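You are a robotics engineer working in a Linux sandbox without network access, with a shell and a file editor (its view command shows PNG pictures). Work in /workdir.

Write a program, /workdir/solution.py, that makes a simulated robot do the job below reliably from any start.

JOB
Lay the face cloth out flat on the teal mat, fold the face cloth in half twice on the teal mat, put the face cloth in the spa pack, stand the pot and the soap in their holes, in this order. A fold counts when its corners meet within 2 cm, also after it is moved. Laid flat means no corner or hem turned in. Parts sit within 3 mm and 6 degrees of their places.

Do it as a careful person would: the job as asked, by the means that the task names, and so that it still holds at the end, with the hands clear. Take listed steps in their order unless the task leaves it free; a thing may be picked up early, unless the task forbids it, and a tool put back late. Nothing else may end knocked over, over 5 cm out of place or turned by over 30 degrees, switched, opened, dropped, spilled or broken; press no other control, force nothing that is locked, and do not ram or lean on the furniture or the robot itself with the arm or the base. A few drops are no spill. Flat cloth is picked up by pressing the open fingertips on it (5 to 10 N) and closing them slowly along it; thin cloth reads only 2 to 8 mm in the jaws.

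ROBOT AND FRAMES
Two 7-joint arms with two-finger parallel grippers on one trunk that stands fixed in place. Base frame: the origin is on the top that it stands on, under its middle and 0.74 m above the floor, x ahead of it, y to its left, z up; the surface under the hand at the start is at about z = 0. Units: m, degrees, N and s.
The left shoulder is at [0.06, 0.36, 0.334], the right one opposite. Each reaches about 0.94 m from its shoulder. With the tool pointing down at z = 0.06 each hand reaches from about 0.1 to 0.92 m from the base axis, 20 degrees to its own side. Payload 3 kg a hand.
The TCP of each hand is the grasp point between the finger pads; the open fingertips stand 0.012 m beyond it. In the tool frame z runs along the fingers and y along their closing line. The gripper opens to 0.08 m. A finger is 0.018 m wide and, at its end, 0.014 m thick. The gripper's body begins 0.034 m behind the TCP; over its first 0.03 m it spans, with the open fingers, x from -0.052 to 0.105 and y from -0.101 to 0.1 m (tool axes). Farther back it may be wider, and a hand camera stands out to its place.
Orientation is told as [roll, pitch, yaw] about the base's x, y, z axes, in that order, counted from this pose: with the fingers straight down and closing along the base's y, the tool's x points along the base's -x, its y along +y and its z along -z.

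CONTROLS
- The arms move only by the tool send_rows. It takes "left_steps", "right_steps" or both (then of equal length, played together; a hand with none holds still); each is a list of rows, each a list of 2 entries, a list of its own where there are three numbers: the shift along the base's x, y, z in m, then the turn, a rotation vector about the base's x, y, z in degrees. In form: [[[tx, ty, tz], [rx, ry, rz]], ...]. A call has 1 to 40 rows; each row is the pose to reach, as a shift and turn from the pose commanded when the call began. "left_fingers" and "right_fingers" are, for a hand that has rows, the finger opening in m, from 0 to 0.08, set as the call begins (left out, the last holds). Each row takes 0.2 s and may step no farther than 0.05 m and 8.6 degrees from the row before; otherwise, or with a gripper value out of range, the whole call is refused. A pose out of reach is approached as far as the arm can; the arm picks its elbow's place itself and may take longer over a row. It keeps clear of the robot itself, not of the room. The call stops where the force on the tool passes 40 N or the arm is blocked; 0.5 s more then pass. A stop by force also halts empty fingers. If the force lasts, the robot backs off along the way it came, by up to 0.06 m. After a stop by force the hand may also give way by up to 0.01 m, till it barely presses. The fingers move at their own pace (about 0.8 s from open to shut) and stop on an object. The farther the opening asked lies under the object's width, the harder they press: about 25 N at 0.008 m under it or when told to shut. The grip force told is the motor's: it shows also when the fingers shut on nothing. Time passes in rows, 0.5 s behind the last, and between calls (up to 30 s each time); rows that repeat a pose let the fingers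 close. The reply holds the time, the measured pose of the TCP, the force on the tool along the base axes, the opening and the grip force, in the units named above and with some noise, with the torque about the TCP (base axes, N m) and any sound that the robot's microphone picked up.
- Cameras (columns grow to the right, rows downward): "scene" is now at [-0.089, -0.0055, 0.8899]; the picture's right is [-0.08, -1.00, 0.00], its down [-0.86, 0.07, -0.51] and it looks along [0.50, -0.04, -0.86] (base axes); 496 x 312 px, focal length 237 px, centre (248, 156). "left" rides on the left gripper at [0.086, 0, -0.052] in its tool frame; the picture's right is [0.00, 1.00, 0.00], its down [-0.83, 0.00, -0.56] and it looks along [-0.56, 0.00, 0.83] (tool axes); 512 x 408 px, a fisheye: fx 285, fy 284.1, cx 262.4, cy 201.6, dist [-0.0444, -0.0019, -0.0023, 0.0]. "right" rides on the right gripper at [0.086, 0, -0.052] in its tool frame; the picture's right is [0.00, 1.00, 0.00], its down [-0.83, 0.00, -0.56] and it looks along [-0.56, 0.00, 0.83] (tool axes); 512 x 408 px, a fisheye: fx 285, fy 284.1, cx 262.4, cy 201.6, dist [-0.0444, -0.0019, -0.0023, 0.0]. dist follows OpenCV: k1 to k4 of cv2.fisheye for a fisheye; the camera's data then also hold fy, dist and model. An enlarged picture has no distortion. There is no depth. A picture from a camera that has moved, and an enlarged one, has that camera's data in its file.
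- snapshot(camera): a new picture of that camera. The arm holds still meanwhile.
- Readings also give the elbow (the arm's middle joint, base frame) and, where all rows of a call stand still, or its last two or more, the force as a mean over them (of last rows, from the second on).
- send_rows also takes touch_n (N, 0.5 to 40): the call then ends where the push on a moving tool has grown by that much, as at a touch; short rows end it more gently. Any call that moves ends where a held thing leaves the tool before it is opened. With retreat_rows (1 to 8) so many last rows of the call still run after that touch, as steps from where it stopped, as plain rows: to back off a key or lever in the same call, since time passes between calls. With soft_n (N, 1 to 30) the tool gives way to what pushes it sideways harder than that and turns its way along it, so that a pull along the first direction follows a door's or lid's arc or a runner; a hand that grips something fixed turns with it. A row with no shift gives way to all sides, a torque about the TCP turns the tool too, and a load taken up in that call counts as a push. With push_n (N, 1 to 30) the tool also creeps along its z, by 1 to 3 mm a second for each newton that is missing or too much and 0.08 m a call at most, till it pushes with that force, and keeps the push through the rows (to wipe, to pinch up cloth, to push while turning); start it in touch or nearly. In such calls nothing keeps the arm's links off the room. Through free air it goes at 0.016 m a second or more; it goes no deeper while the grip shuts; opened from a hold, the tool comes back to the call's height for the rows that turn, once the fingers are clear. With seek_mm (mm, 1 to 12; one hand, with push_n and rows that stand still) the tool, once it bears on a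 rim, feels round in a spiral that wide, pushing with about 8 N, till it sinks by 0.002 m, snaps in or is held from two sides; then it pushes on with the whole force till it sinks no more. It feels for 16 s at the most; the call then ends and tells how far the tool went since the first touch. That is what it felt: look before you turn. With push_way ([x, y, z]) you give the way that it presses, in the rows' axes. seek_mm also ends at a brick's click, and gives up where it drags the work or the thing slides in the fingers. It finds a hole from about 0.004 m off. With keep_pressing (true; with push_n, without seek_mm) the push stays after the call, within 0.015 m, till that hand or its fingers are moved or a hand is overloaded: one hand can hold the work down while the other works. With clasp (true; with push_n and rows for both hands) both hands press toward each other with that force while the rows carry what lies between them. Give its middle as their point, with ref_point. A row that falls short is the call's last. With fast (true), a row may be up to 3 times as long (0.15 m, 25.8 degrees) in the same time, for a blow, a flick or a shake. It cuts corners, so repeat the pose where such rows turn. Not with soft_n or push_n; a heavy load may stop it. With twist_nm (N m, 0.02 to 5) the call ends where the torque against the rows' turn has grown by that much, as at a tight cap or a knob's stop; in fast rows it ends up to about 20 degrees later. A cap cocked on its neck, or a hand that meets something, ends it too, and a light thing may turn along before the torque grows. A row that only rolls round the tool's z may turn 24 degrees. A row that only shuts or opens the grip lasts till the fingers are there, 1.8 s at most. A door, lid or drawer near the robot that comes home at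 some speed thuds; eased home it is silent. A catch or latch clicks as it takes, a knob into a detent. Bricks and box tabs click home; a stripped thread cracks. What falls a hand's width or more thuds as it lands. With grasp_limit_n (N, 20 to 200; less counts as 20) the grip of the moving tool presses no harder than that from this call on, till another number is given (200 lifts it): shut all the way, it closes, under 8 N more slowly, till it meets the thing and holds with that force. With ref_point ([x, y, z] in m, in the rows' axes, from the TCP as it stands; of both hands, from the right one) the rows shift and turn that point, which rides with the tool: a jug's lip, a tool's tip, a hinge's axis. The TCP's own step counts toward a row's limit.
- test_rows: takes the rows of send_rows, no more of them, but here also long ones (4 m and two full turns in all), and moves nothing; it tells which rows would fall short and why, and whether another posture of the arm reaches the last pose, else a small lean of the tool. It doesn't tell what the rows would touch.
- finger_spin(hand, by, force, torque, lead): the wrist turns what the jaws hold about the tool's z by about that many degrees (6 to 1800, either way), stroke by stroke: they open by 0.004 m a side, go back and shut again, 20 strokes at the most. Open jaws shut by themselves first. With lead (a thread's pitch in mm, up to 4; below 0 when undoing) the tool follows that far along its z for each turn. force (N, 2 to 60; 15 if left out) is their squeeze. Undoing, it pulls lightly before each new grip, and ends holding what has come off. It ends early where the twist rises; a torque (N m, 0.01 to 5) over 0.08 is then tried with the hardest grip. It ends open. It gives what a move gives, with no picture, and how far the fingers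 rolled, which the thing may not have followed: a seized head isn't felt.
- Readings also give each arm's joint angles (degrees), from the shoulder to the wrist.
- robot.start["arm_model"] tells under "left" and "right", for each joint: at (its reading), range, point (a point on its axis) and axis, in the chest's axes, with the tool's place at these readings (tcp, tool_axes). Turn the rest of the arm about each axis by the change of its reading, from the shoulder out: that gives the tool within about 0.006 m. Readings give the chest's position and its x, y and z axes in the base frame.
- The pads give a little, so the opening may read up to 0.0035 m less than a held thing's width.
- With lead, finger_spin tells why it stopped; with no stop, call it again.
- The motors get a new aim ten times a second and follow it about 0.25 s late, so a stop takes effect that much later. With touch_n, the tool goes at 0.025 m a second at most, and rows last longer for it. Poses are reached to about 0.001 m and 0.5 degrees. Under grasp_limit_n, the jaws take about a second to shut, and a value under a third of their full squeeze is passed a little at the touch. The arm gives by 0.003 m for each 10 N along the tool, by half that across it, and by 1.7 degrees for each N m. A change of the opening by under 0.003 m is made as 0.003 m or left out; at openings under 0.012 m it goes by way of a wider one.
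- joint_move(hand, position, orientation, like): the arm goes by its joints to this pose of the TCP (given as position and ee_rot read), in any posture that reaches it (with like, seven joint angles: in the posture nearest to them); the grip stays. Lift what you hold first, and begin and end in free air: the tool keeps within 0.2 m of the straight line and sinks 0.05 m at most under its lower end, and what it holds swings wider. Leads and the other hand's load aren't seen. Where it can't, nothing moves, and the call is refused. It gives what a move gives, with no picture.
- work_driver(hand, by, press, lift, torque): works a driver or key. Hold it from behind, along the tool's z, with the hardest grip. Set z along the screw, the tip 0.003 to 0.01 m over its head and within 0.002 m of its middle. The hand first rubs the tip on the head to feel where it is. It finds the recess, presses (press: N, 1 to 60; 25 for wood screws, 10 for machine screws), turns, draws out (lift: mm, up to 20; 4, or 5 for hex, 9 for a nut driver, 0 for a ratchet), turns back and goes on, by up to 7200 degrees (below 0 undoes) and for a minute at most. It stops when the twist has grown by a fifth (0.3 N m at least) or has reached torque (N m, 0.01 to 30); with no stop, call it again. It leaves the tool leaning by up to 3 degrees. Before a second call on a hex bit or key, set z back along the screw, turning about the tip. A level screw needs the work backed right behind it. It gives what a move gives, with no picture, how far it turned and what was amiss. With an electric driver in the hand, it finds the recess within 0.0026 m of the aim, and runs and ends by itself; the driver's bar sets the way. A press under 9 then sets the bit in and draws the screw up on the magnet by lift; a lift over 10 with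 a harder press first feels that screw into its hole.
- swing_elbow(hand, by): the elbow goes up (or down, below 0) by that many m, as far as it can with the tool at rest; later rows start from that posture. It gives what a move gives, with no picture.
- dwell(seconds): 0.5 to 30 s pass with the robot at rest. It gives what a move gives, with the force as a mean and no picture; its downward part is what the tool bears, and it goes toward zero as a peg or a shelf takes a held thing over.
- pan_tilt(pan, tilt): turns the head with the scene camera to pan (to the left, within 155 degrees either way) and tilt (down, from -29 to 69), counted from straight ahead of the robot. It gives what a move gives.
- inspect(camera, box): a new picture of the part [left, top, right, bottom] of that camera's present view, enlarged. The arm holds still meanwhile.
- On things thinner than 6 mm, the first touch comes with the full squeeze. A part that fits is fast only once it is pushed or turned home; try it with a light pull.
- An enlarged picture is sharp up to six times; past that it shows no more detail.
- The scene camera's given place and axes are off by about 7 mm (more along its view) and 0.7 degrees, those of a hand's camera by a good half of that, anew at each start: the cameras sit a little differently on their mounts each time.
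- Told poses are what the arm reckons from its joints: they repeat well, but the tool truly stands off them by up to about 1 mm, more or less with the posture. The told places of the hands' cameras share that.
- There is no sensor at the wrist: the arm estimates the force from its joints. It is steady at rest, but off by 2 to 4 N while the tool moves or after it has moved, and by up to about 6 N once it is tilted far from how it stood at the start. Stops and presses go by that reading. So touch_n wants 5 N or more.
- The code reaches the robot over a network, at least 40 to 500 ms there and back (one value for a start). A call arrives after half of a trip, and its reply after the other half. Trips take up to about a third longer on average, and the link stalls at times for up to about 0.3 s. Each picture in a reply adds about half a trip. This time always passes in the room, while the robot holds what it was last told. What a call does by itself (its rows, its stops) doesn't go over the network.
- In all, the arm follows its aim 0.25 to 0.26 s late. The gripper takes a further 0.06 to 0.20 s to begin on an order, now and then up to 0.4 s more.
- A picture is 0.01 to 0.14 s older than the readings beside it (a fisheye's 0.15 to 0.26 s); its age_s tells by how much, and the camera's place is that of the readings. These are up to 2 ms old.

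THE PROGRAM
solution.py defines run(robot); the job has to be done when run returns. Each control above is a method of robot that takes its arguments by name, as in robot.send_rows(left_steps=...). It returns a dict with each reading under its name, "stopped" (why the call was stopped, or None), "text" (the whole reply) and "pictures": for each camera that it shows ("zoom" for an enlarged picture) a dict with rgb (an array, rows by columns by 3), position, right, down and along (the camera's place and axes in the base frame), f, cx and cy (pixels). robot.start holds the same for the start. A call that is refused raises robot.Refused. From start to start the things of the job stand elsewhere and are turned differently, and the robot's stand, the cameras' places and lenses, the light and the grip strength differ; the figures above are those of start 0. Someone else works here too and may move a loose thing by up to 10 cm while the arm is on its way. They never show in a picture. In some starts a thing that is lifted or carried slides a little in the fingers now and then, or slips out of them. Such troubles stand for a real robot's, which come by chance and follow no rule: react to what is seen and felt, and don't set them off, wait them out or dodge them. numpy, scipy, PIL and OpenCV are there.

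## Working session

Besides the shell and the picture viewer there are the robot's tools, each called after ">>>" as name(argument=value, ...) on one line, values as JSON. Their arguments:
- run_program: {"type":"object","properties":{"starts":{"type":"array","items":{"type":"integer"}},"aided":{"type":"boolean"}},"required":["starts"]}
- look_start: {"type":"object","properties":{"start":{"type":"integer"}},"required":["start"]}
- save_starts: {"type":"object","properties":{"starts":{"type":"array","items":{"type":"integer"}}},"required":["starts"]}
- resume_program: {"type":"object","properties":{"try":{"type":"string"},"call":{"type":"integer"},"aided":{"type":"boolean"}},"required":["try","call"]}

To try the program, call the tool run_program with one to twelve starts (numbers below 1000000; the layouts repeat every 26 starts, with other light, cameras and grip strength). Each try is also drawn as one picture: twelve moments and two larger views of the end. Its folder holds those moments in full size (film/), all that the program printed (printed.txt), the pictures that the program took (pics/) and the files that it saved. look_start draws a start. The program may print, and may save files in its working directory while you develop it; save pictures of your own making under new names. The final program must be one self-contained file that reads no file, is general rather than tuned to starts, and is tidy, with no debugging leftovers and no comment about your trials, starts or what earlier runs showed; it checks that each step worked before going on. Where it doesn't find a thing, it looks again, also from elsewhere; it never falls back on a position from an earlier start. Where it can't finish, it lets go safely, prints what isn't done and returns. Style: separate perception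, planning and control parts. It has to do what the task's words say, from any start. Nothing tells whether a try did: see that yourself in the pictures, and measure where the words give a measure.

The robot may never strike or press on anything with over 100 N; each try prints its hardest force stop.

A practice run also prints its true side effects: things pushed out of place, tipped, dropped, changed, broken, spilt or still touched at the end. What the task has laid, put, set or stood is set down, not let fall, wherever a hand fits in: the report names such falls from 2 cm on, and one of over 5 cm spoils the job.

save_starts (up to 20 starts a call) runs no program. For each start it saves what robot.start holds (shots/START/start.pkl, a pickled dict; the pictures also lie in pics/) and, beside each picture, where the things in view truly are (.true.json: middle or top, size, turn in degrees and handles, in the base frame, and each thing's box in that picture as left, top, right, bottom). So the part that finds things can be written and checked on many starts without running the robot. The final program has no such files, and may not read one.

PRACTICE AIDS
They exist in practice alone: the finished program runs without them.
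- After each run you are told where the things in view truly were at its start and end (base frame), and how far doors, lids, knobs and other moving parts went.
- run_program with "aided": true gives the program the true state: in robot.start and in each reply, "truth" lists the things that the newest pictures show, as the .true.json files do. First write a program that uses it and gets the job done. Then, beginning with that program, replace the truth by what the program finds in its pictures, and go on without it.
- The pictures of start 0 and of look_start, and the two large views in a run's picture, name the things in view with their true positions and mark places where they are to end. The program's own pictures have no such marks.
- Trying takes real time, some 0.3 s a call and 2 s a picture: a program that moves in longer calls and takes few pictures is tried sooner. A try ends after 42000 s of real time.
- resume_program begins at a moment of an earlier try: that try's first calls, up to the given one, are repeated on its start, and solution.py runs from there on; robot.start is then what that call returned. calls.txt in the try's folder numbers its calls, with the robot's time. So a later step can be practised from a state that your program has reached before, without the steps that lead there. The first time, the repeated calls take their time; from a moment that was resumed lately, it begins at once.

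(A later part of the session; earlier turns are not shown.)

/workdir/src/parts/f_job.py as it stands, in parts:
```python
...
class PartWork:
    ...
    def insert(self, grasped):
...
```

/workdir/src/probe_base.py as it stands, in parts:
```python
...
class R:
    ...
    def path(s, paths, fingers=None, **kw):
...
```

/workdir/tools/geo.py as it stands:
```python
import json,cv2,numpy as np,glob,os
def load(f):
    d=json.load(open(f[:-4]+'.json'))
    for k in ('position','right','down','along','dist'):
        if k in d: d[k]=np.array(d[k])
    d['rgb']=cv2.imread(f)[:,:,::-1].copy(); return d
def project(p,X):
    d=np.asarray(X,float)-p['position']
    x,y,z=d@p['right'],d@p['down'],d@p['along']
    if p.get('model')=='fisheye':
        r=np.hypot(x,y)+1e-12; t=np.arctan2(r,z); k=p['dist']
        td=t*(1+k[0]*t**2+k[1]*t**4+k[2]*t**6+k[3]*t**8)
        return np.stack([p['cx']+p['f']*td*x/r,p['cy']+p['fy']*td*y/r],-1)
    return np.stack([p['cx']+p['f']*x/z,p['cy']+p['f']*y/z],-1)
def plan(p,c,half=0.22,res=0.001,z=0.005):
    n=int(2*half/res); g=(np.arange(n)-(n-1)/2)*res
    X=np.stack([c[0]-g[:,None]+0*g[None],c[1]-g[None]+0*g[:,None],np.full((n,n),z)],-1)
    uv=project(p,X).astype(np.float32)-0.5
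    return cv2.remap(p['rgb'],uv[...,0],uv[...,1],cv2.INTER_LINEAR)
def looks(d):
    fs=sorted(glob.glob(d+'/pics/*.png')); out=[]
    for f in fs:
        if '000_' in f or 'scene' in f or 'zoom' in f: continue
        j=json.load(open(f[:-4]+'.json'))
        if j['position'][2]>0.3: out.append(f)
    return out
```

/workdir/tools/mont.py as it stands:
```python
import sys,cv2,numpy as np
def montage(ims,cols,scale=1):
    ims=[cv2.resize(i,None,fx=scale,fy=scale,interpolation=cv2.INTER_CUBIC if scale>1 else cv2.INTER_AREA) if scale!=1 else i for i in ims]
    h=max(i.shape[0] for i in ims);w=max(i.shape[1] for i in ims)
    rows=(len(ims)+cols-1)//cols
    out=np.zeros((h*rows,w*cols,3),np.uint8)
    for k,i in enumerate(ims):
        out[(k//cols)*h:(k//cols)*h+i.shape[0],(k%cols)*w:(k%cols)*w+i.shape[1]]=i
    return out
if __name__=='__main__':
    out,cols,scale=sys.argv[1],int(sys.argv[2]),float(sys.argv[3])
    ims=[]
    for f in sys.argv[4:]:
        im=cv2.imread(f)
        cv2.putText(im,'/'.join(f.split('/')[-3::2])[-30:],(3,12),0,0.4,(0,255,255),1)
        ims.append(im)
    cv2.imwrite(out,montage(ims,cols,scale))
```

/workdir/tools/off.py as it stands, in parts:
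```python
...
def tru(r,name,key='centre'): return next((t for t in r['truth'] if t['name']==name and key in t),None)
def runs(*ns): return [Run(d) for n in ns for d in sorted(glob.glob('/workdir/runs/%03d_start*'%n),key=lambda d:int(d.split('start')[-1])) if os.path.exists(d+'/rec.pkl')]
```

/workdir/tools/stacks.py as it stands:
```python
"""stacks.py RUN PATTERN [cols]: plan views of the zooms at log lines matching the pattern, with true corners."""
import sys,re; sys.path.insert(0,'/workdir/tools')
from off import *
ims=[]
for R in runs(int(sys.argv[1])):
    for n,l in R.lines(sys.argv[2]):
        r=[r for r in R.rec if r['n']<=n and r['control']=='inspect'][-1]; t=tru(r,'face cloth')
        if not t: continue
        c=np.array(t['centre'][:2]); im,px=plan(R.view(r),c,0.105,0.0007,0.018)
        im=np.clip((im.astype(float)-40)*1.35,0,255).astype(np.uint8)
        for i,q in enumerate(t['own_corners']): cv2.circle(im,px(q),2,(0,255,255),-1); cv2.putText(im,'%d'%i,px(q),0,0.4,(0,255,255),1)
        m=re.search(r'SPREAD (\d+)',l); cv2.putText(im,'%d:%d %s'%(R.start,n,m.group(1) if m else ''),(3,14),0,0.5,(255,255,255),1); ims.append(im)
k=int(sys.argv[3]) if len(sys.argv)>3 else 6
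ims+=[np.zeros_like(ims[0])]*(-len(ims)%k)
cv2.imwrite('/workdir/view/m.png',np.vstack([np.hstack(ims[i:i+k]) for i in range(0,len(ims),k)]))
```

View /workdir/start0/pics/000_scene.png

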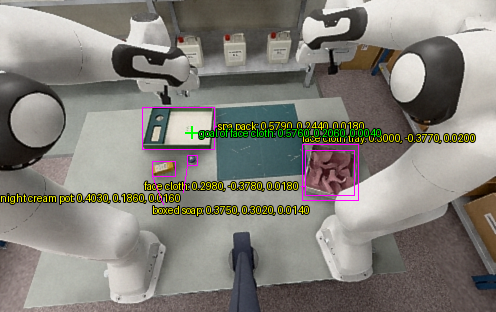

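```bash
cd /workdir; grep -H 'END real' runs/02[012]_*/log.txt; ls runs/022_start2; head -20 runs/022_start2/calls.txt; python3 tools/folds.py 21 22 | head -150
```

```text
runs/021_start0/log.txt: 154  316.4 END real 1215 s
runs/021_start1/log.txt: 179  330.7 END real 2468 s
runs/021_start10/log.txt: 231  374.5 END real 2492 s
runs/021_start12/log.txt: 211  413.8 END real 2494 s
runs/021_start2/log.txt: 267  491.4 END real 2950 s
runs/021_start3/log.txt: 207  452.1 END real 2896 s
runs/021_start4/log.txt: 186  367.2 END real 2300 s
runs/021_start5/log.txt: 213  359.0 END real 2588 s
runs/021_start6/log.txt: 161  330.4 END real 2356 s
runs/021_start7/log.txt: 207  365.3 END real 2504 s
runs/021_start8/log.txt: 213  331.1 END real 2255 s
runs/021_start9/log.txt: 207  335.5 END real 2308 s
runs/022_start0/log.txt: 333  567.2 END real 2782 s
runs/022_start1/log.txt: 338  626.2 END real 4033 s
runs/022_start10/log.txt: 475  765.9 END real 5023 s
runs/022_start12/log.txt: 440  849.0 END real 5412 s
runs/022_start2/log.txt: 458  754.8 END real 4938 s
runs/022_start3/log.txt: 493 1013.3 END real 5594 s
runs/022_start4/log.txt: 433  793.9 END real 4747 s
runs/022_start5/log.txt: 490  844.2 END real 5707 s
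runs/022_start6/log.txt: 372  708.8 END real 4961 s
runs/022_start7/log.txt: 470  797.4 END real 5294 s
runs/022_start8/log.txt: 455  736.2 END real 5190 s
runs/022_start9/log.txt: 461  789.8 END real 5503 s
calls.txt
film
film.png
log.txt
pics
printed.txt
rec.pkl
solution.py
1 0.1 s snapshot
2 2.9 s send_rows
3 4.0 s dwell
4 4.0 s snapshot
5 4.1 s snapshot
6 7.7 s send_rows
7 8.7 s dwell
8 8.8 s snapshot
9 8.9 s snapshot
10 11.8 s send_rows
11 12.9 s dwell
12 12.9 s snapshot
13 13.1 s snapshot
14 13.5 s snapshot
15 18.2 s send_rows
16 24.5 s send_rows
17 25.6 s dwell
18 25.8 s snapshot
19 26.2 s snapshot
20 28.3 s send_rows
/02  1: 89 order 1230              top 17 left b-t [-10, 9] right b-t [-9, 4] size [312, 162] w [148, 151]
            fold2  top 43 x [-9, 0, -8, -13] y [4, 0, -21, -3] z [3, 6, 13, 22] SPREAD 25
            stow   top 35 x [-9, 0, -5, -9] y [12, 0, -9, 6] z [7, 8, 13, 23] SPREAD 21
/02  2: 88 order 1230              top 18 left b-t [-10, 19] right b-t [17, 15] size [316, 157] w [148, 146]
            fold2  top 41 x [16, 0, -1, 57] y [16, 0, 15, 192] z [3, 7, 21, 3] ]
/02  3:109 order 1230              top 17 left b-t [-8, 13] right b-t [11, 13] size [312, 157] w [147, 146]
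            fold2  top 42 x [11, 0, -1, -4] y [14, 0, -16, -3] z [3, 6, 8, 17] SPREAD 32
            stow   top 49 x [-6, 0, 0, -2] y [-10, 0, -11, -7] z [7, 12, 11, 29] SPREAD 12
/02  4: 88 order 1230              top 33 left b-t [-5, 20] right b-t [25, 17] size [319, 152] w [149, 148]
            fold2  top 42 x [24, 0, 8, 7] y [18, 0, 0, 1] z [3, 3, 13, 19] SPREAD 30
            stow   top 43 x [29, 0, 7, 10] y [60, 0, 0, 1] z [7, 7, 11, 17] SPREAD 67
/02  5:122 order 1230              top 17 left b-t [-9, 15] right b-t [6, 14] size [315, 163] w [147, 146]
            fold2  top 36 x [4, 0, -7, -10] y [14, 0, -17, -3] z [4, 5, 11, 19] SPREAD 33
            stow   top 50 x [-1, 0, -4, -3] y [6, 0, -7, 6] z [7, 10, 11, 27] SPREAD 13
/02  7:109 order 1230              top 17 left b-t [-5, 15] right b-t [9, 15] size [315, 160] w [147, 147]
            fold2  top 39 x [8, 0, -1, -3] y [15, 0, -14, 0] z [5, 4, 12, 20] SPREAD 30
            stow   top 49 x [4, 0, 3, 4] y [4, 0, -7, 4] z [7, 9, 12, 28] SPREAD 11
/02  9: 77 order 1230              top 33 left b-t [-4, 15] right b-t [25, 12] size [312, 152] w [149, 144]
            fold2  top 53 x [24, 0, 17, 20] y [13, 0, -10, 3] z [3, 4, 9, 14] SPREAD 27
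            stow   top 38 x [28, 0, 16, 23] y [20, 0, -4, 5] z [7, 7, 10, 13] SPREAD 34
021 10: 81 order 1230              top 18 left b-t [-1, 7] right b-t [-10, 6] size [311, 162] w [147, 152]
            fold2  top 45 x [-12, 0, -21, -17] y [4, 0, -28, -7] z [3, 6, 5, 19] SPREAD 35
            stow   top 38 x [-10, 0, -21, -11] y [7, 0, -23, 0] z [7, 9, 7, 23] SPREAD 32
021 12: 93 order 1230              top 18 left b-t [-9, 13] right b-t [-3, 9] size [314, 162] w [148, 150]
            fold2  top 39 x [-2, 0, -11, -12] y [9, 0, -24, -3] z [3, 7, 12, 19] SPREAD 34
            stow   top 49 x [-7, 0, -9, -10] y [8, 0, -17, 2] z [7, 7, 8, 23] SPREAD 25
/02  0:116 order 1230 VAR tilt 0   top 18 left b-t [-11, 4] right b-t [-12, 1] size [308, 163] w [147, 153]
/02  1: 87 order 1230 VAR tilt 35  top 19 left b-t [-12, 7] right b-t [-13, 6] size [312, 163] w [151, 151]
            fold2  top 63 x [-13, 0, 2, -7] y [4, 0, 72, 78] z [3, 3, 34, 29] SPREAD 78
            jog    top 63 x [-14, 0, 1, -8] y [4, 0, 72, 78] z [3, 3, 35, 30] SPREAD 78
            stow   top 63 x [-21, 0, 20, 12] y [19, 0, 80, 82] z [7, 7, 46, 31] SPREAD 83
/02  2: 85 order 1230 VAR tilt 55  top 17 left b-t [-10, 2] right b-t [-10, 2] size [310, 163] w [150, 151]
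            fold2  top 41 x [-11, 0, -2, -7] y [0, 0, -21, 0] z [3, 6, 16, 21] SPREAD 23
            jog    top 41 x [-11, 0, -4, -6] y [-1, 0, -17, 0] z [3, 6, 10, 21] SPREAD 17
            stow   top 40 x [-12, 0, -1, -6] y [-5, 0, -17, 3] z [7, 8, 10, 23] SPREAD 21
/02  2:187 order 3012 VAR tilt 0   top 17 left b-t [-10, 8] right b-t [-11, 9] size [311, 156] w [148, 149]
            fold2  top 35 x [-12, 0, -1, -5] y [7, 0, 0, 14] z [3, 7, 16, 21] SPREAD 15
            jog    top 35 x [-11, 0, 0, -4] y [6, 0, 0, 14] z [3, 7, 16, 20] SPREAD 15
            jog    top 34 x [-9, 0, 0, -2] y [5, 0, -1, 13] z [3, 7, 15, 20] SPREAD 14
            stow   top 60 x [-11, 0, -1, -7] y [10, 0, -19, -10] z [7, 7, 15, 37] SPREAD 31
/02  3:101 order 1230 VAR tilt 0   top 18 left b-t [-11, 3] right b-t [-14, 0] size [307, 163] w [149, 150]
            fold2  top 41 x [-13, 0, -1, -7] y [-2, 0, -23, -3] z [3, 4, 10, 20] SPREAD 24
            jog    top 41 x [-13, 0, -1, -5] y [-2, 0, -23, -3] z [3, 4, 9, 20] SPREAD 24
            jog    top 41 x [-13, 0, -1, -5] y [-2, 0, -19, -2] z [3, 4, 5, 20] SPREAD 21
            stow   top 42 x [-12, 0, 0, -3] y [1, 0, -12, 6] z [7, 13, 20, 36] SPREAD 18
/02  3:256 order 1032 VAR tilt 35  top 30 left b-t [-11, 9] right b-t [-17, 10] size [315, 151] w [142, 147]
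            fold2  top 53 x [-17, 0, 4, -6] y [8, 0, 49, 63] z [3, 4, 41, 34] SPREAD 63
            jog    top 53 x [-14, 0, 7, -3] y [4, 0, 45, 59] z [3, 4, 40, 34] SPREAD 59
            stow   top 45 x [-18, 0, -7, -10] y [43, 0, -46, -31] z [7, 7, 10, 26] SPREAD 90
/02  4: 96 order 1230 VAR tilt 35  top 18 left b-t [-7, 4] right b-t [-11, 3] size [307, 165] w [149, 153]
            fold2  top 40 x [-11, 0, -2, -5] y [0, 0, -22, 0] z [3, 3, 7, 21] SPREAD 24
            jog    top 40 x [-11, 0, -2, -3] y [-1, 0, -22, 0] z [3, 3, 7, 22] SPREAD 23
            jog    top 39 x [-12, 0, -2, -3] y [-1, 0, -19, 1] z [3, 3, 3, 21] SPREAD 21
            stow   top 38 x [-13, 0, -3, -4] y [-3, 0, -21, 0] z [7, 7, 7, 27] SPREAD 21
/02  4:263 order 3012 VAR tilt 55  top 32 left b-t [-6, 3] right b-t [-4, 5] size [305, 158] w [145, 147]
            fold2  top 31 x [-4, 0, -2, -4] y [5, 0, 1, 18] z [3, 7, 18, 22] SPREAD 18
            jog    top 31 x [-4, 0, -4, -2] y [4, 0, 1, 15] z [3, 8, 14, 23] SPREAD 15
            stow   top 58 x [7, 0, -3, 3] y [37, 0, -3, 9] z [7, 7, 18, 42] SPREAD 41
/02  5: 91 order 1230 VAR tilt 55  top 29 left b-t [-8, 3] right b-t [-10, 1] size [304, 161] w [149, 145]
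            fold2  top 67 x [-10, 0, -3, -4] y [-2, 0, 78, 75] z [3, 4, 38, 32] SPREAD 80
            jog    top 51 x [-11, 0, -5, -3] y [-2, 0, -36, -8] z [3, 5, 3, 17] SPREAD 36
            jog    top 50 x [-11, 0, -6, -2] y [-2, 0, -34, -8] z [3, 5, 3, 19] SPREAD 35
            stow   top 41 x [-15, 0, -10, 1] y [-22, 0, -38, -8] z [7, 8, 7, 25] SPREAD 39
/02  5:217 order 2103 VAR tilt 0   top 19 left b-t [-12, -6] right b-t [-10, -6] size [307, 155] w [150, 150]
            fold2  top 35 x [-9, 0, -1, -8] y [-5, 0, -15, 11] z [3, 7, 16, 24] SPREAD 27
            jog    top 35 x [-9, 0, -1, -5] y [-6, 0, -15, 8] z [3, 3, 6, 24] SPREAD 23
            stow   top 57 x [-18, 0, 0, 8] y [0, 0, -10, 15] z [7, 7, 8, 38] SPREAD 30
/02  5:375 order 2301 VAR tilt 35  top 32 left b-t [-12, -8] right b-t [-9, -7] size [310, 151] w [137, 141]
            fold2  top 57 x [-10, 0, 1, -7] y [-8, 0, -20, 12] z [3, 11, 18, 24] SPREAD 33
            stow   top 63 x [-13, 0, 2, 2] y [42, 0, -15, 13] z [6, 7, 8, 40] SPREAD 59
/02  6: 79 order 0123 VAR tilt 0   top 35 left b-t [-8, -2] right b-t [-8, -6] size [308, 158] w [137, 145]
            fold2  top 64 x [-7, 0, -7, -17] y [-7, 0, 22, 51] z [6, 13, 40, 46] SPREAD 59
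            jog    top 64 x [-10, 0, -5, -15] y [-3, 0, 21, 50] z [6, 13, 40, 46] SPREAD 53
            stow   top 64 x [1, 0, -7, -2] y [24, 0, -4, 59] z [7, 10, 55, 63] SPREAD 63
/02  6:255 order 2301 VAR tilt 35  top 20 left b-t [-15, -4] right b-t [-11, -1] size [307, 155] w [149, 148]
            fold2  top 40 x [-11, 0, -2, -13] y [-1, 0, -15, 4] z [3, 7, 20, 21] SPREAD 22
            stow   top 47 x [1, 0, -3, -8] y [41, 0, -17, 6] z [7, 7, 10, 30] SPREAD 58
/02  7:221 order 1230 VAR tilt 55  top 31 left b-t [-6, -1] right b-t [-8, -2] size [302, 159] w [148, 145]
            fold2  top 56 x [-8, 0, 7, -4] y [-2, 0, 56, 78] z [3, 10, 52, 42] SPREAD 80
            stow   top 61 x [-2, 0, 16, 8] y [47, 0, 80, 87] z [7, 7, 42, 31] SPREAD 87
/02  8: 75 order 1230 VAR tilt 55  top 29 left b-t [-8, 3] right b-t [-10, 0] size [310, 161] w [145, 150]
            fold2  top 42 x [-12, 0, -14, -15] y [-2, 0, -28, -7] z [3, 5, 12, 21] SPREAD 31
            jog    top 42 x [-10, 0, -13, -10] y [-4, 0, -27, -10] z [3, 5, 12, 20] SPREAD 30
            stow   top 50 x [-4, 0, -11, -3] y [-10, 0, -14, 7] z [7, 11, 22, 32] SPREAD 22
/02  8:218 order 3210 VAR tilt 0   top 37 left b-t [-11, 6] right b-t [-14, 4] size [309, 161] w [146, 148]
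            fold2  top 50 x [-13, 0, -2, -9] y [2, 0, -17, 0] z [3, 4, 12, 24] SPREAD 22
            stow   top 46 x [-12, 0, -3, -6] y [29, 0, -15, 4] z [7, 7, 7, 26] SPREAD 45
/02  8:329 order 0123 VAR tilt 35  top 29 left b-t [-3, -7] right b-t [-1, -8] size [314, 159] w [147, 143]
            fold2  top 50 x [-1, 0, 5, 4] y [-8, 0, 1, 27] z [3, 9, 35, 29] SPREAD 35
            jog    top 49 x [-2, 0, 6, 4] y [-4, 0, 0, 26] z [3, 9, 34, 29] SPREAD 31
            stow   top 80 x [13, 0, -5, 5] y [51, 0, -27, 5] z [7, 7, 43, 48] SPREAD 80
/02  9:122 order 3012 VAR tilt 0   top 18 left b-t [-13, 3] right b-t [-16, 5] size [307, 153] w [148, 150]
            fold2  top 51 x [-16, 0, 0, -14] y [1, 0, 76, 89] z [3, 3, 32, 31] SPREAD 90
            stow   top 56 x [-19, 0, 3, -8] y [12, 0, 90, 96] z [7, 18, 39, 35] SPREAD 96
/02  9:289 order 1032 VAR tilt 35  top 36 left b-t [-8, 11] right b-t [-11, 12] size [311, 151] w [140, 144]
            fold2  top 38 x [-10, 0, -13, -21] y [11, 0, -19, -7] z [3, 7, 6, 19] SPREAD 30
            jog    top 37 x [-10, 0, -13, -20] y [11, 0, -17, -7] z [3, 7, 4, 19] SPREAD 28
            stow   top 47 x [-18, 0, -14, -11] y [-10, 0, -20, -18] z [7, 11, 10, 34] SPREAD 24
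022 10: 85 order 1230 VAR tilt 35  top 17 left b-t [4, 3] right b-t [-7, 2] size [308, 160] w [147, 150]
            fold2  top 38 x [-7, 0, -11, -1] y [0, 0, -30, 0] z [3, 8, 7, 23] SPREAD 32
            stow   top 50 x [-19, 0, -9, 3] y [-1, 0, -16, 2] z [7, 13, 7, 35] SPREAD 22
022 10:201 order 2301 VAR tilt 55  top 36 left b-t [-9, -10] right b-t [-5, -7] size [309, 154] w [146, 140]
            fold2  top 55 x [-6, 0, 2, -3] y [-9, 0, -19, 11] z [3, 10, 22, 23] SPREAD 30
            jog    top 55 x [-5, 0, 3, -2] y [-9, 0, -18, 10] z [3, 10, 19, 23] SPREAD 28
            stow   top 71 x [-5, 0, 3, 7] y [36, 0, -13, 17] z [6, 8, 8, 44] SPREAD 50
022 10:306 order 2103 VAR tilt 0   top 18 left b-t [-15, -6] right b-t [-9, -6] size [310, 155] w [150, 148]
            fold2  top 36 x [-8, 0, 1, -9] y [-6, 0, -17, 11] z [3, 8, 10, 22] SPREAD 30
            jog    top 35 x [-8, 0, 1, -8] y [-7, 0, -18, 10] z [3, 8, 9, 22] SPREAD 29
            jog    top 32 x [-7, 0, -1, -7] y [-7, 0, -16, 10] z [3, 8, 4, 22] SPREAD 27
            stow   top 53 x [-4, 0, 4, 7] y [9, 0, -7, 22] z [7, 12, 13, 35] SPREAD 29
022 12: 83 order 1230 VAR tilt 0   top 19 left b-t [-9, 6] right b-t [-16, 4] size [311, 163] w [148, 152]
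            fold2  top 40 x [-15, 0, -7, -12] y [3, 0, -19, 0] z [3, 3, 17, 21] SPREAD 23
            jog    top 40 x [-15, 0, -7, -12] y [3, 0, -17, 0] z [3, 3, 16, 22] SPREAD 22
            stow   top 40 x [-16, 0, -4, -10] y [36, 0, -13, 8] z [7, 7, 11, 21] SPREAD 50
022 12:214 order 1032 VAR tilt 35  top 29 left b-t [-9, 7] right b-t [-11, 8] size [312, 151] w [140, 146]
```

```bash
cd /workdir; python3 - <<'E'
import sys; sys.path.insert(0,'tools')
from off import *
R=runs(22)[2]
for r in R.rec[-30:]:
    t=tru(r,'face cloth')
    if t: print(t); break
E
python3 tools/stacks.py 22 'RES (fold2|stow)' 8
```

```text
{'name': 'face cloth', 'centre': [0.508, -0.064, 0.005], 'corners': [[0.649, -0.168, 0.006], [0.662, 0.057, 0.003], [0.363, 0.081, 0.005], [0.359, -0.147, 0.003]], 'top_z': 0.017, 'own_corners': [[0.363, 0.081, 0.005], [0.662, 0.057, 0.003], [0.653, -0.097, 0.009], [0.353, -0.085, 0.011]], 'lies_open': 0.77}
```

View /workdir/view/m.png

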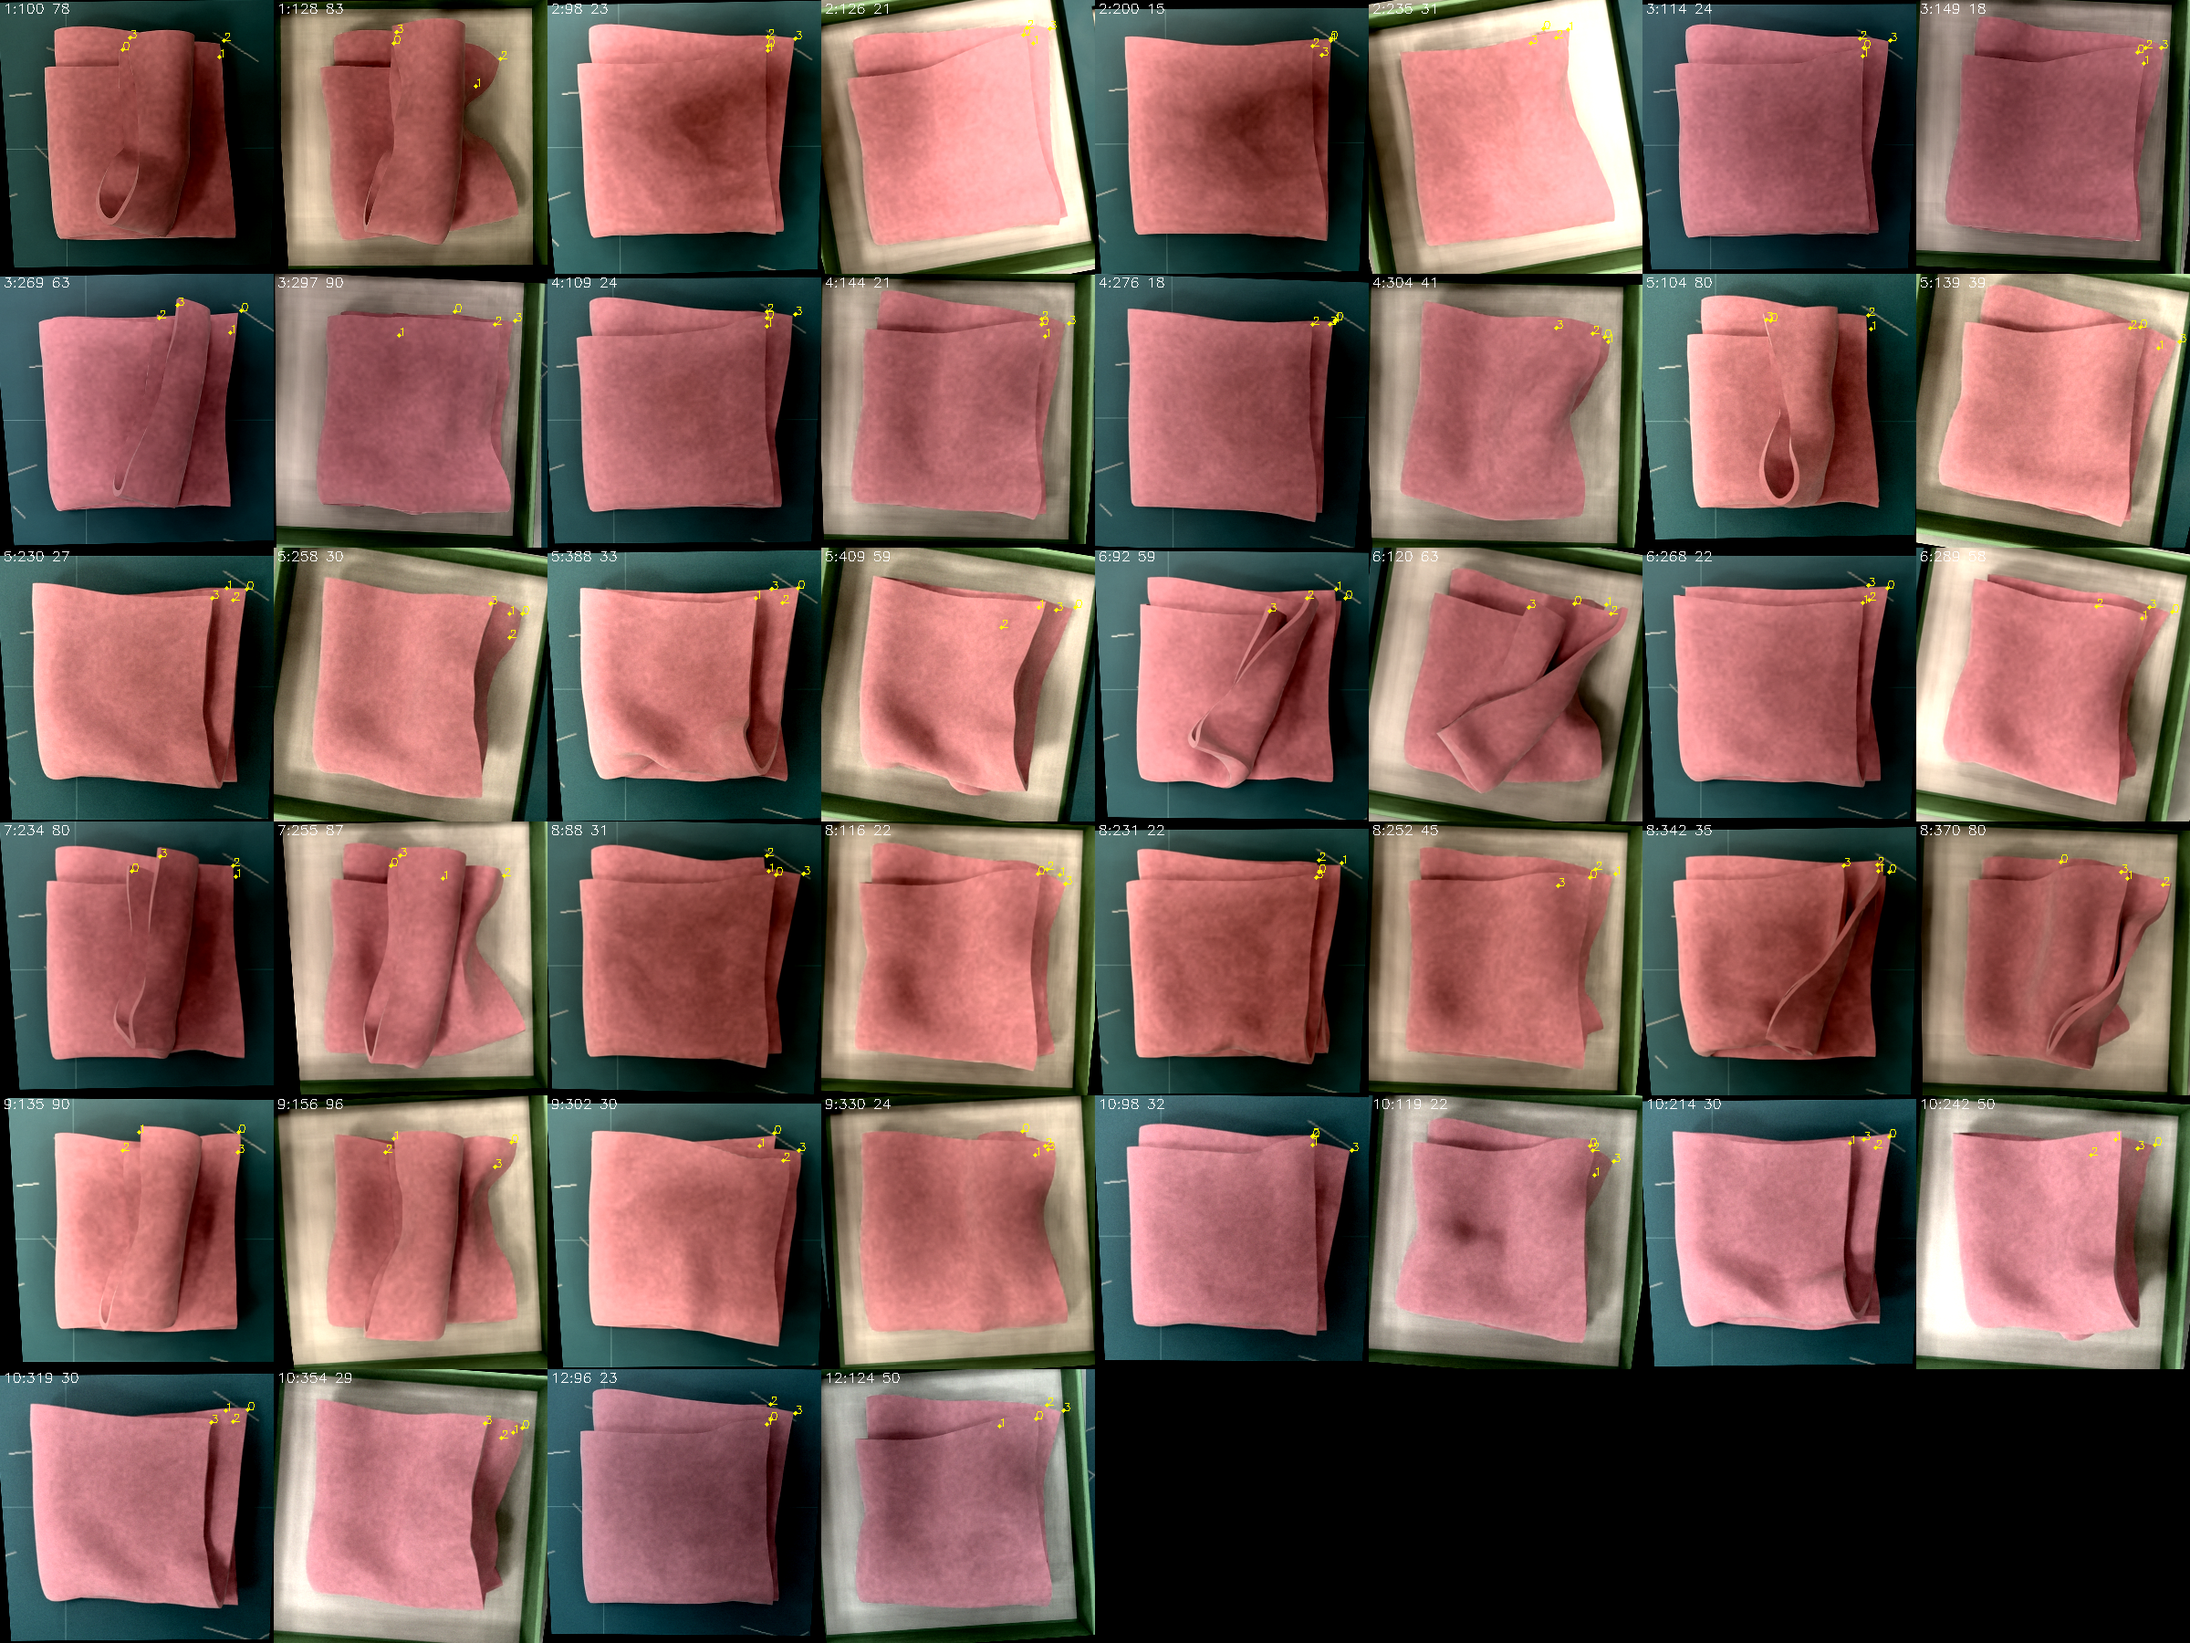

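```bash
cd /workdir; cat runs/020_start25/*.txt | tail -8; grep -n 'RES fold1' runs/022_start{2,3,4,12}/log.txt | cut -c1-200; sed -n 78,100p runs/022_start2/calls.txt; sed -n '/fold_once/,/RES stow/p' runs/022_start2/log.txt | head -40 | cut -c1-220
```

```text
runs/022_start2/log.txt:29:  85  151.0 RES fold1 size [310, 163] area 0.512 ledge x+ 0 y- 0 y+ 6 w [150, 151] TRUE open 0.54 top 17 c0-c3 [-10, 2, -3] c1-c2 [-10, 2, -3]
runs/022_start2/log.txt:73: 187  329.4 RES fold1 size [311, 156] area 0.494 ledge x+ 6 y- 0 y+ 10 w [148, 149] TRUE open 0.53 top 17 c0-c3 [11, -9, 5] c1-c2 [10, -8, 1]
runs/022_start3/log.txt:31: 101  238.2 RES fold1 size [307, 163] area 0.503 ledge x+ 0 y- 0 y+ 5 w [149, 150] TRUE open 0.53 top 18 c0-c3 [-11, 3, -2] c1-c2 [-14, 0, 0]
runs/022_start3/log.txt:94: 256  590.3 RES fold1 size [315, 151] area 0.484 ledge x+ 0 y- 0 y+ 6 w [142, 147] TRUE open 0.52 top 30 c0-c3 [1, -303, -1] c1-c2 [-5, -302, 0]
runs/022_start4/log.txt:35:  96  185.7 RES fold1 size [307, 165] area 0.510 ledge x+ 0 y- 0 y+ 7 w [149, 153] TRUE open 0.55 top 18 c0-c3 [-7, 4, -5] c1-c2 [-11, 3, -1]
runs/022_start4/log.txt:109: 263  512.0 RES fold1 size [305, 158] area 0.486 ledge x+ 0 y- 0 y+ 7 w [145, 147] TRUE open 0.52 top 32 c0-c3 [4, -5, 4] c1-c2 [6, -3, 4]
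runs/022_start12/log.txt:29:  83  161.0 RES fold1 size [311, 163] area 0.509 ledge x+ 0 y- 0 y+ 6 w [148, 152] TRUE open 0.53 top 19 c0-c3 [-9, 6, -1] c1-c2 [-16, 4, 0]
runs/022_start12/log.txt:86: 214  430.0 RES fold1 size [312, 151] area 0.483 ledge x+ 0 y- 0 y+ 6 w [140, 146] TRUE open 0.52 top 29 c0-c3 [0, -302, 5] c1-c2 [-2, -301, -1]
78 139.2 s send_rows
79 142.9 s send_rows
80 146.5 s send_rows
81 147.8 s send_rows
82 150.0 s send_rows
83 151.0 s dwell
84 151.1 s snapshot
85 151.2 s snapshot
86 152.0 s inspect
87 152.2 s inspect
88 154.6 s send_rows
89 157.8 s send_rows
90 160.6 s send_rows
91 162.7 s send_rows
92 164.4 s send_rows
93 168.2 s send_rows
94 169.4 s send_rows
95 171.3 s send_rows
96 172.3 s dwell
97 172.4 s snapshot
98 172.7 s inspect
99 176.8 s send_rows
100 178.8 s send_rowscat: 'runs/020_start25/*.txt': No such file or directory
```

```bash
cd /workdir; grep -n -i -A8 'def side\|def watch\|def spy' src/*.py | head -60; cat tools/dry.py | head -80; head -5 runs/022_start2/log.txt | cut -c1-250; cat tools/mont.py; nproc
```

```text
src/first.py:32:def sides(c): return np.round([np.linalg.norm(c[i,:2]-c[(i+1)%4,:2]) for i in range(4)],3)
src/first.py-33-def down(r,W,z=0.014,zs=0.05,fingers=None):
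src/first.py-34-    """W: {hand:(x,y,yaw[,pitch,roll])}"""
src/first.py-35-    via(r,{h:[(*w[:2],max(zs+0.03,0.08),*w[2:]),(*w[:2],zs,*w[2:])] for h,w in W.items()},fingers=fingers)
src/first.py-36-    via(r,{h:[(*w[:2],z,*w[2:])] for h,w in W.items()},touch_n=6,step=0.01); r.show('down')
src/first.py-37-def first(robot,r,st,zrel=0.075):
src/first.py-38-    tr=thing(robot.start,'face cloth tray') or {1:dict(centre=[0.292,-0.28],yaw=99),10:dict(centre=[0.337,-0.283],yaw=54)}[st%26]
src/first.py-39-    my=thing(robot.start,'teal mat','top')['top'][1]; yc=my+0.015
src/first.py-40-    ty=tr['yaw']; tc=np.array(tr['centre'][:2])
--
src/p6.py:23:def sides(c): return np.round([np.linalg.norm(c[i,:2]-c[(i+1)%4,:2]) for i in range(4)],3)
src/p6.py-24-def run(robot):
src/p6.py-25-    quiet()
src/p6.py-26-    import time,os; T0=time.time(); st=int(os.getcwd().split('start')[-1])
src/p6.py-27-    r=R(robot); V=VAR[STARTS.index(st)]; print('VAR',V)
src/p6.py-28-    yc,c,t=first(robot,r,st)
src/p6.py-29-    for k in range(2):
src/p6.py-30-        i,j=[(0,1),(2,3)][k]
src/p6.py-31-        m,sep,th,n,dy,inn=pinch_var(r,c[i],c[j],np.array(t['centre']),V)
"""Dry run of solution.py against a fake robot with a crude renderer (catches python errors and refused rows)."""
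import sys,os,pickle,json,runpy,numpy as np,cv2
from scipy.spatial.transform import Rotation as Rot
st=sys.argv[1]; FAIL=float(os.environ.get('FAIL',0)); rng=np.random.default_rng(int(os.environ.get('SEED',0)))
U=lambda a:np.array([np.cos(np.radians(a)),np.sin(np.radians(a))])
CAM=np.array([[0,1,0],[-0.829,0,-0.559],[-0.559,0,0.829]]); DOWN=np.diag([-1.,1,-1]); H=('left','right')
def loc(P,c,yaw): d=P-c; return d@U(yaw),d@U(yaw+90)
def box(P,c,yaw,sx,sy): a,b=loc(P,c,yaw); return (abs(a)<sx/2)&(abs(b)<sy/2)
class Fake:
    class Refused(Exception): pass
    def __init__(s):
        s.start=pickle.load(open('/workdir/shots/%d/start.pkl'%(int(st)%26),'rb'))
        T=json.load(open('/workdir/shots/%d/pics/000_scene.true.json'%(int(st)%26)))['things']
        g=lambda n,k='centre':next(([np.array(t[k][:2]),t.get('yaw',0),0.0] for t in T if t['name']==n and k in t),None)
        s.mat=g('teal mat','top'); s.tray=g('face cloth tray') or [g('face cloth')[0],90,0]; s.pack=g('spa pack'); s.pot=g('night cream pot'); s.soap=g('boxed soap')
        s.cloth=['tray']; s.held={}; s.s=dict(s.start,stopped=None,text='',pictures={}); s.n=0; s.rays={}; s.w={}
    def shape(s):
        k=s.cloth[0]
        if k=='tray': return s.tray[0],s.tray[1],0.17,0.195,0.02
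        return (s.cloth[1],s.cloth[2])+{'curl':(.23,.3,.005),'flat':(.298,.3,.005),'strip':(.148,.305,.008),'square':(.155,.16,.02)}[k]
    def render(s,p):
        h,w=p['rgb'].shape[:2]; key=(w,p['f'])
        if key not in s.rays:
            u,v=np.meshgrid(np.arange(w)+.5-p['cx'],np.arange(h)+.5-p['cy']); x,y=u/p['f'],v/p.get('fy',p['f'])
            if p.get('model')=='fisheye':
                td=np.hypot(x,y)+1e-9; t=td.copy()
                for _ in range(8): t=td/(1+sum(k*t**(2*i+2) for i,k in enumerate(p['dist'])))
                s.rays[key]=np.stack([np.sin(t)*x/td,np.sin(t)*y/td,np.cos(t)],-1)
            else: s.rays[key]=np.stack([x,y,np.ones_like(x)],-1)
        D=s.rays[key]@np.array([p['right'],p['down'],p['along']]); o=np.array(p['position']); S=(D[...,:2]/np.maximum(-D[...,2:],1e-3)).astype(np.float32)
        im=np.full((h,w,3),150.); P=lambda z:o[:2]+S*(o[2]-z)
        im[box(P(0),s.mat[0],0,.39,.39)]=(40,95,100); L=[]
        pc,py=s.pack[:2]; hp=pc+U(py)*.1033-U(py+90)*.0516; hs=pc+U(py)*.1033+U(py+90)*.036
        holes=lambda Q:(np.linalg.norm(Q-hp,axis=-1)<.0195)|box(Q,hs,py,.037,.089)
        L+=[(.004,lambda Q:box(Q,pc,py,.286,.212),(215,210,200)),(.002,lambda Q:box(Q,*s.tray[:2],.19,.21),(150,148,145))]
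        for z in(.008,.012,.017,.022): L.append((z,lambda Q:box(Q,pc+U(py)*.103,py,.074,.2)&~holes(Q),(30,75,80)))
        for z in(0,.007,.014,.021,.028,.035): L.append((z,lambda Q:box(Q,pc,py,.286,.212)&~box(Q,pc,py,.276,.202),(70,105,55)))
        L.append((.039,lambda Q:box(Q,*s.tray[:2],.19,.21)&~box(Q,*s.tray[:2],.182,.202),(225,222,220)))
        if 'cloth' not in s.held.values() or s.cloth[0]=='tray': c=s.shape(); L.append((c[4],lambda Q:box(Q,*c[:4]),(200,130,140)))
        for dz in(0,.008,.016,.023,.027,.032): L.append((s.pot[2]+dz,lambda Q:np.linalg.norm(Q-s.pot[0],axis=-1)<.0175,(50,50,110) if dz>.02 else (220,220,220)))
        for dz in(0,.004,.009,.013,.018,.022,.027): L.append((s.soap[2]+dz,lambda Q:box(Q,*s.soap[:2],.033,.085),(200,165,60)))
        for z,f,col in sorted(L,key=lambda l:l[0]): im[f(P(z))]=col
        return cv2.GaussianBlur(im,(0,0),0.6).astype(np.uint8)
    def snapshot(s,camera):
        s.n+=1; p=dict(s.start['pictures'][camera])
        if camera in H:
            T=Rot.from_euler('xyz',s.s[camera+'_ee_rot'],degrees=True).as_matrix()@DOWN; A=CAM@T.T
            p.update(position=np.array(s.s[camera+'_position'])+T@[.086,0,-.052],right=A[0],down=A[1],along=A[2])
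        p['rgb']=s.render(p)
        if os.environ.get('SAVE'): cv2.imwrite('%03d.png'%s.n,p['rgb'][...,::-1])
        return dict(s.s,pictures={camera:p},stopped=None)
    def inspect(s,camera,box):
        assert all(isinstance(b,int) for b in box) and box[0]<box[2] and box[1]<box[3]
        r=s.snapshot(camera); return dict(r,pictures={'zoom':r['pictures'][camera]})
    def test_rows(s,**k): json.dumps(k); s.n+=1; return dict(stopped=None,text='left hand would fall short' if rng.random()<FAIL else 'every row is in reach',pictures={})
    def send_rows(s,**k):
        s.n+=1; s.s=dict(s.s,stopped=None); L=set(); json.dumps(k); rel=[]
        for h in H:
            if h+'_steps' not in k: assert h+'_fingers' not in k; continue
            R=k[h+'_steps']; assert 1<=len(R)<=40; L.add(len(R)); p,q=np.zeros(3),Rot.identity(); p0=np.array(s.s[h+'_position'])
            f=k.get(h+'_fingers')
            if f is not None:
                assert 0<=f<=0.08; s.s[h+'_width']=f; s.s[h+'_grip_force']=20 if f==0 else 0
                if f>0 and h in s.held: rel.append((h,s.held.pop(h),p0))
                if f==0 and h in s.held: s.s[h+'_width']=s.w[h]
                elif f==0 and p0[2]<0.045 and rng.random()>FAIL:
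                    n=next((n for n in('pot','soap') if np.linalg.norm(getattr(s,n)[0]-p0[:2])<.01),'cloth'); s.held[h]=n
                    s.s[h+'_width']={'pot':.0336,'soap':.0326}.get(n) or {'strip':.009,'square':.016}.get(s.cloth[0],.004); s.w=dict(getattr(s,'w',{}),**{h:s.s[h+'_width']}); s.at=p0
            for a,b in R:
                b=Rot.from_rotvec(b,degrees=True); assert np.linalg.norm(a-p)<=0.05 and np.degrees((b*q.inv()).magnitude())<=8.6,(a,p); p,q=np.array(a),b
            p1=p+p0
            if 'touch_n' in k and h not in s.held:
                for n,ht in(('pot',.032),('soap',.027)):
                    t=getattr(s,n)
                    if s.s[h+'_width']<.01 and np.linalg.norm(t[0]-p1[:2])<.01 and p1[2]<t[2]+ht+.012: p1[2]=t[2]+ht+.012; s.s['stopped']='touch'
            if abs(p0[2]-.028)<.002 and abs(p1[2]-.028)<.002 and len(R)>2 and h not in s.held and f is None and np.linalg.norm(p)>.005: s.tray[0]=s.tray[0]+np.array(R[-2][0][:2])-R[0][0][:2]
            assert p1[2]>0.008,p1
            s.s[h+'_position']=list(p1); e=(q*Rot.from_euler('xyz',s.s[h+'_ee_rot'],degrees=True)).as_euler('xyz',degrees=True); s.s[h+'_ee_rot']=list(e)
            if s.held.get(h) in('pot','soap'):
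                setattr(s,s.held[h],[p1[:2],e[2]+90,max(p1[2]-.0275,0)])
   0    0.0 >> survey
  13   12.9 mat [501.2, -59.9] 0.3 z0.0 {'name': 'teal mat', 'top': [0.5, -0.06, 0.0], 'size': [0.39, 0.39], 'yaw': 90.0}
  18   25.6 pack [550.5, 452.1] 279.7 z0.0 TRUE [551, 451] -81.0 tilt 0 foot 0.0
  18   25.6 >> lay_from_tray
  23   32.4 tray [419.9, -274.9] 64.5 z0.0 True TRUE [416, -276] 64.0 tilt 0 foot 0.0
import sys,cv2,numpy as np
def montage(ims,cols,scale=1):
    ims=[cv2.resize(i,None,fx=scale,fy=scale,interpolation=cv2.INTER_CUBIC if scale>1 else cv2.INTER_AREA) if scale!=1 else i for i in ims]
    h=max(i.shape[0] for i in ims);w=max(i.shape[1] for i in ims)
    rows=(len(ims)+cols-1)//cols
    out=np.zeros((h*rows,w*cols,3),np.uint8)
    for k,i in enumerate(ims):
        out[(k//cols)*h:(k//cols)*h+i.shape[0],(k%cols)*w:(k%cols)*w+i.shape[1]]=i
    return out
if __name__=='__main__':
    out,cols,scale=sys.argv[1],int(sys.argv[2]),float(sys.argv[3])
    ims=[]
    for f in sys.argv[4:]:
        im=cv2.imread(f)
        cv2.putText(im,'/'.join(f.split('/')[-3::2])[-30:],(3,12),0,0.4,(0,255,255),1)
        ims.append(im)
    cv2.imwrite(out,montage(ims,cols,scale))
2
```

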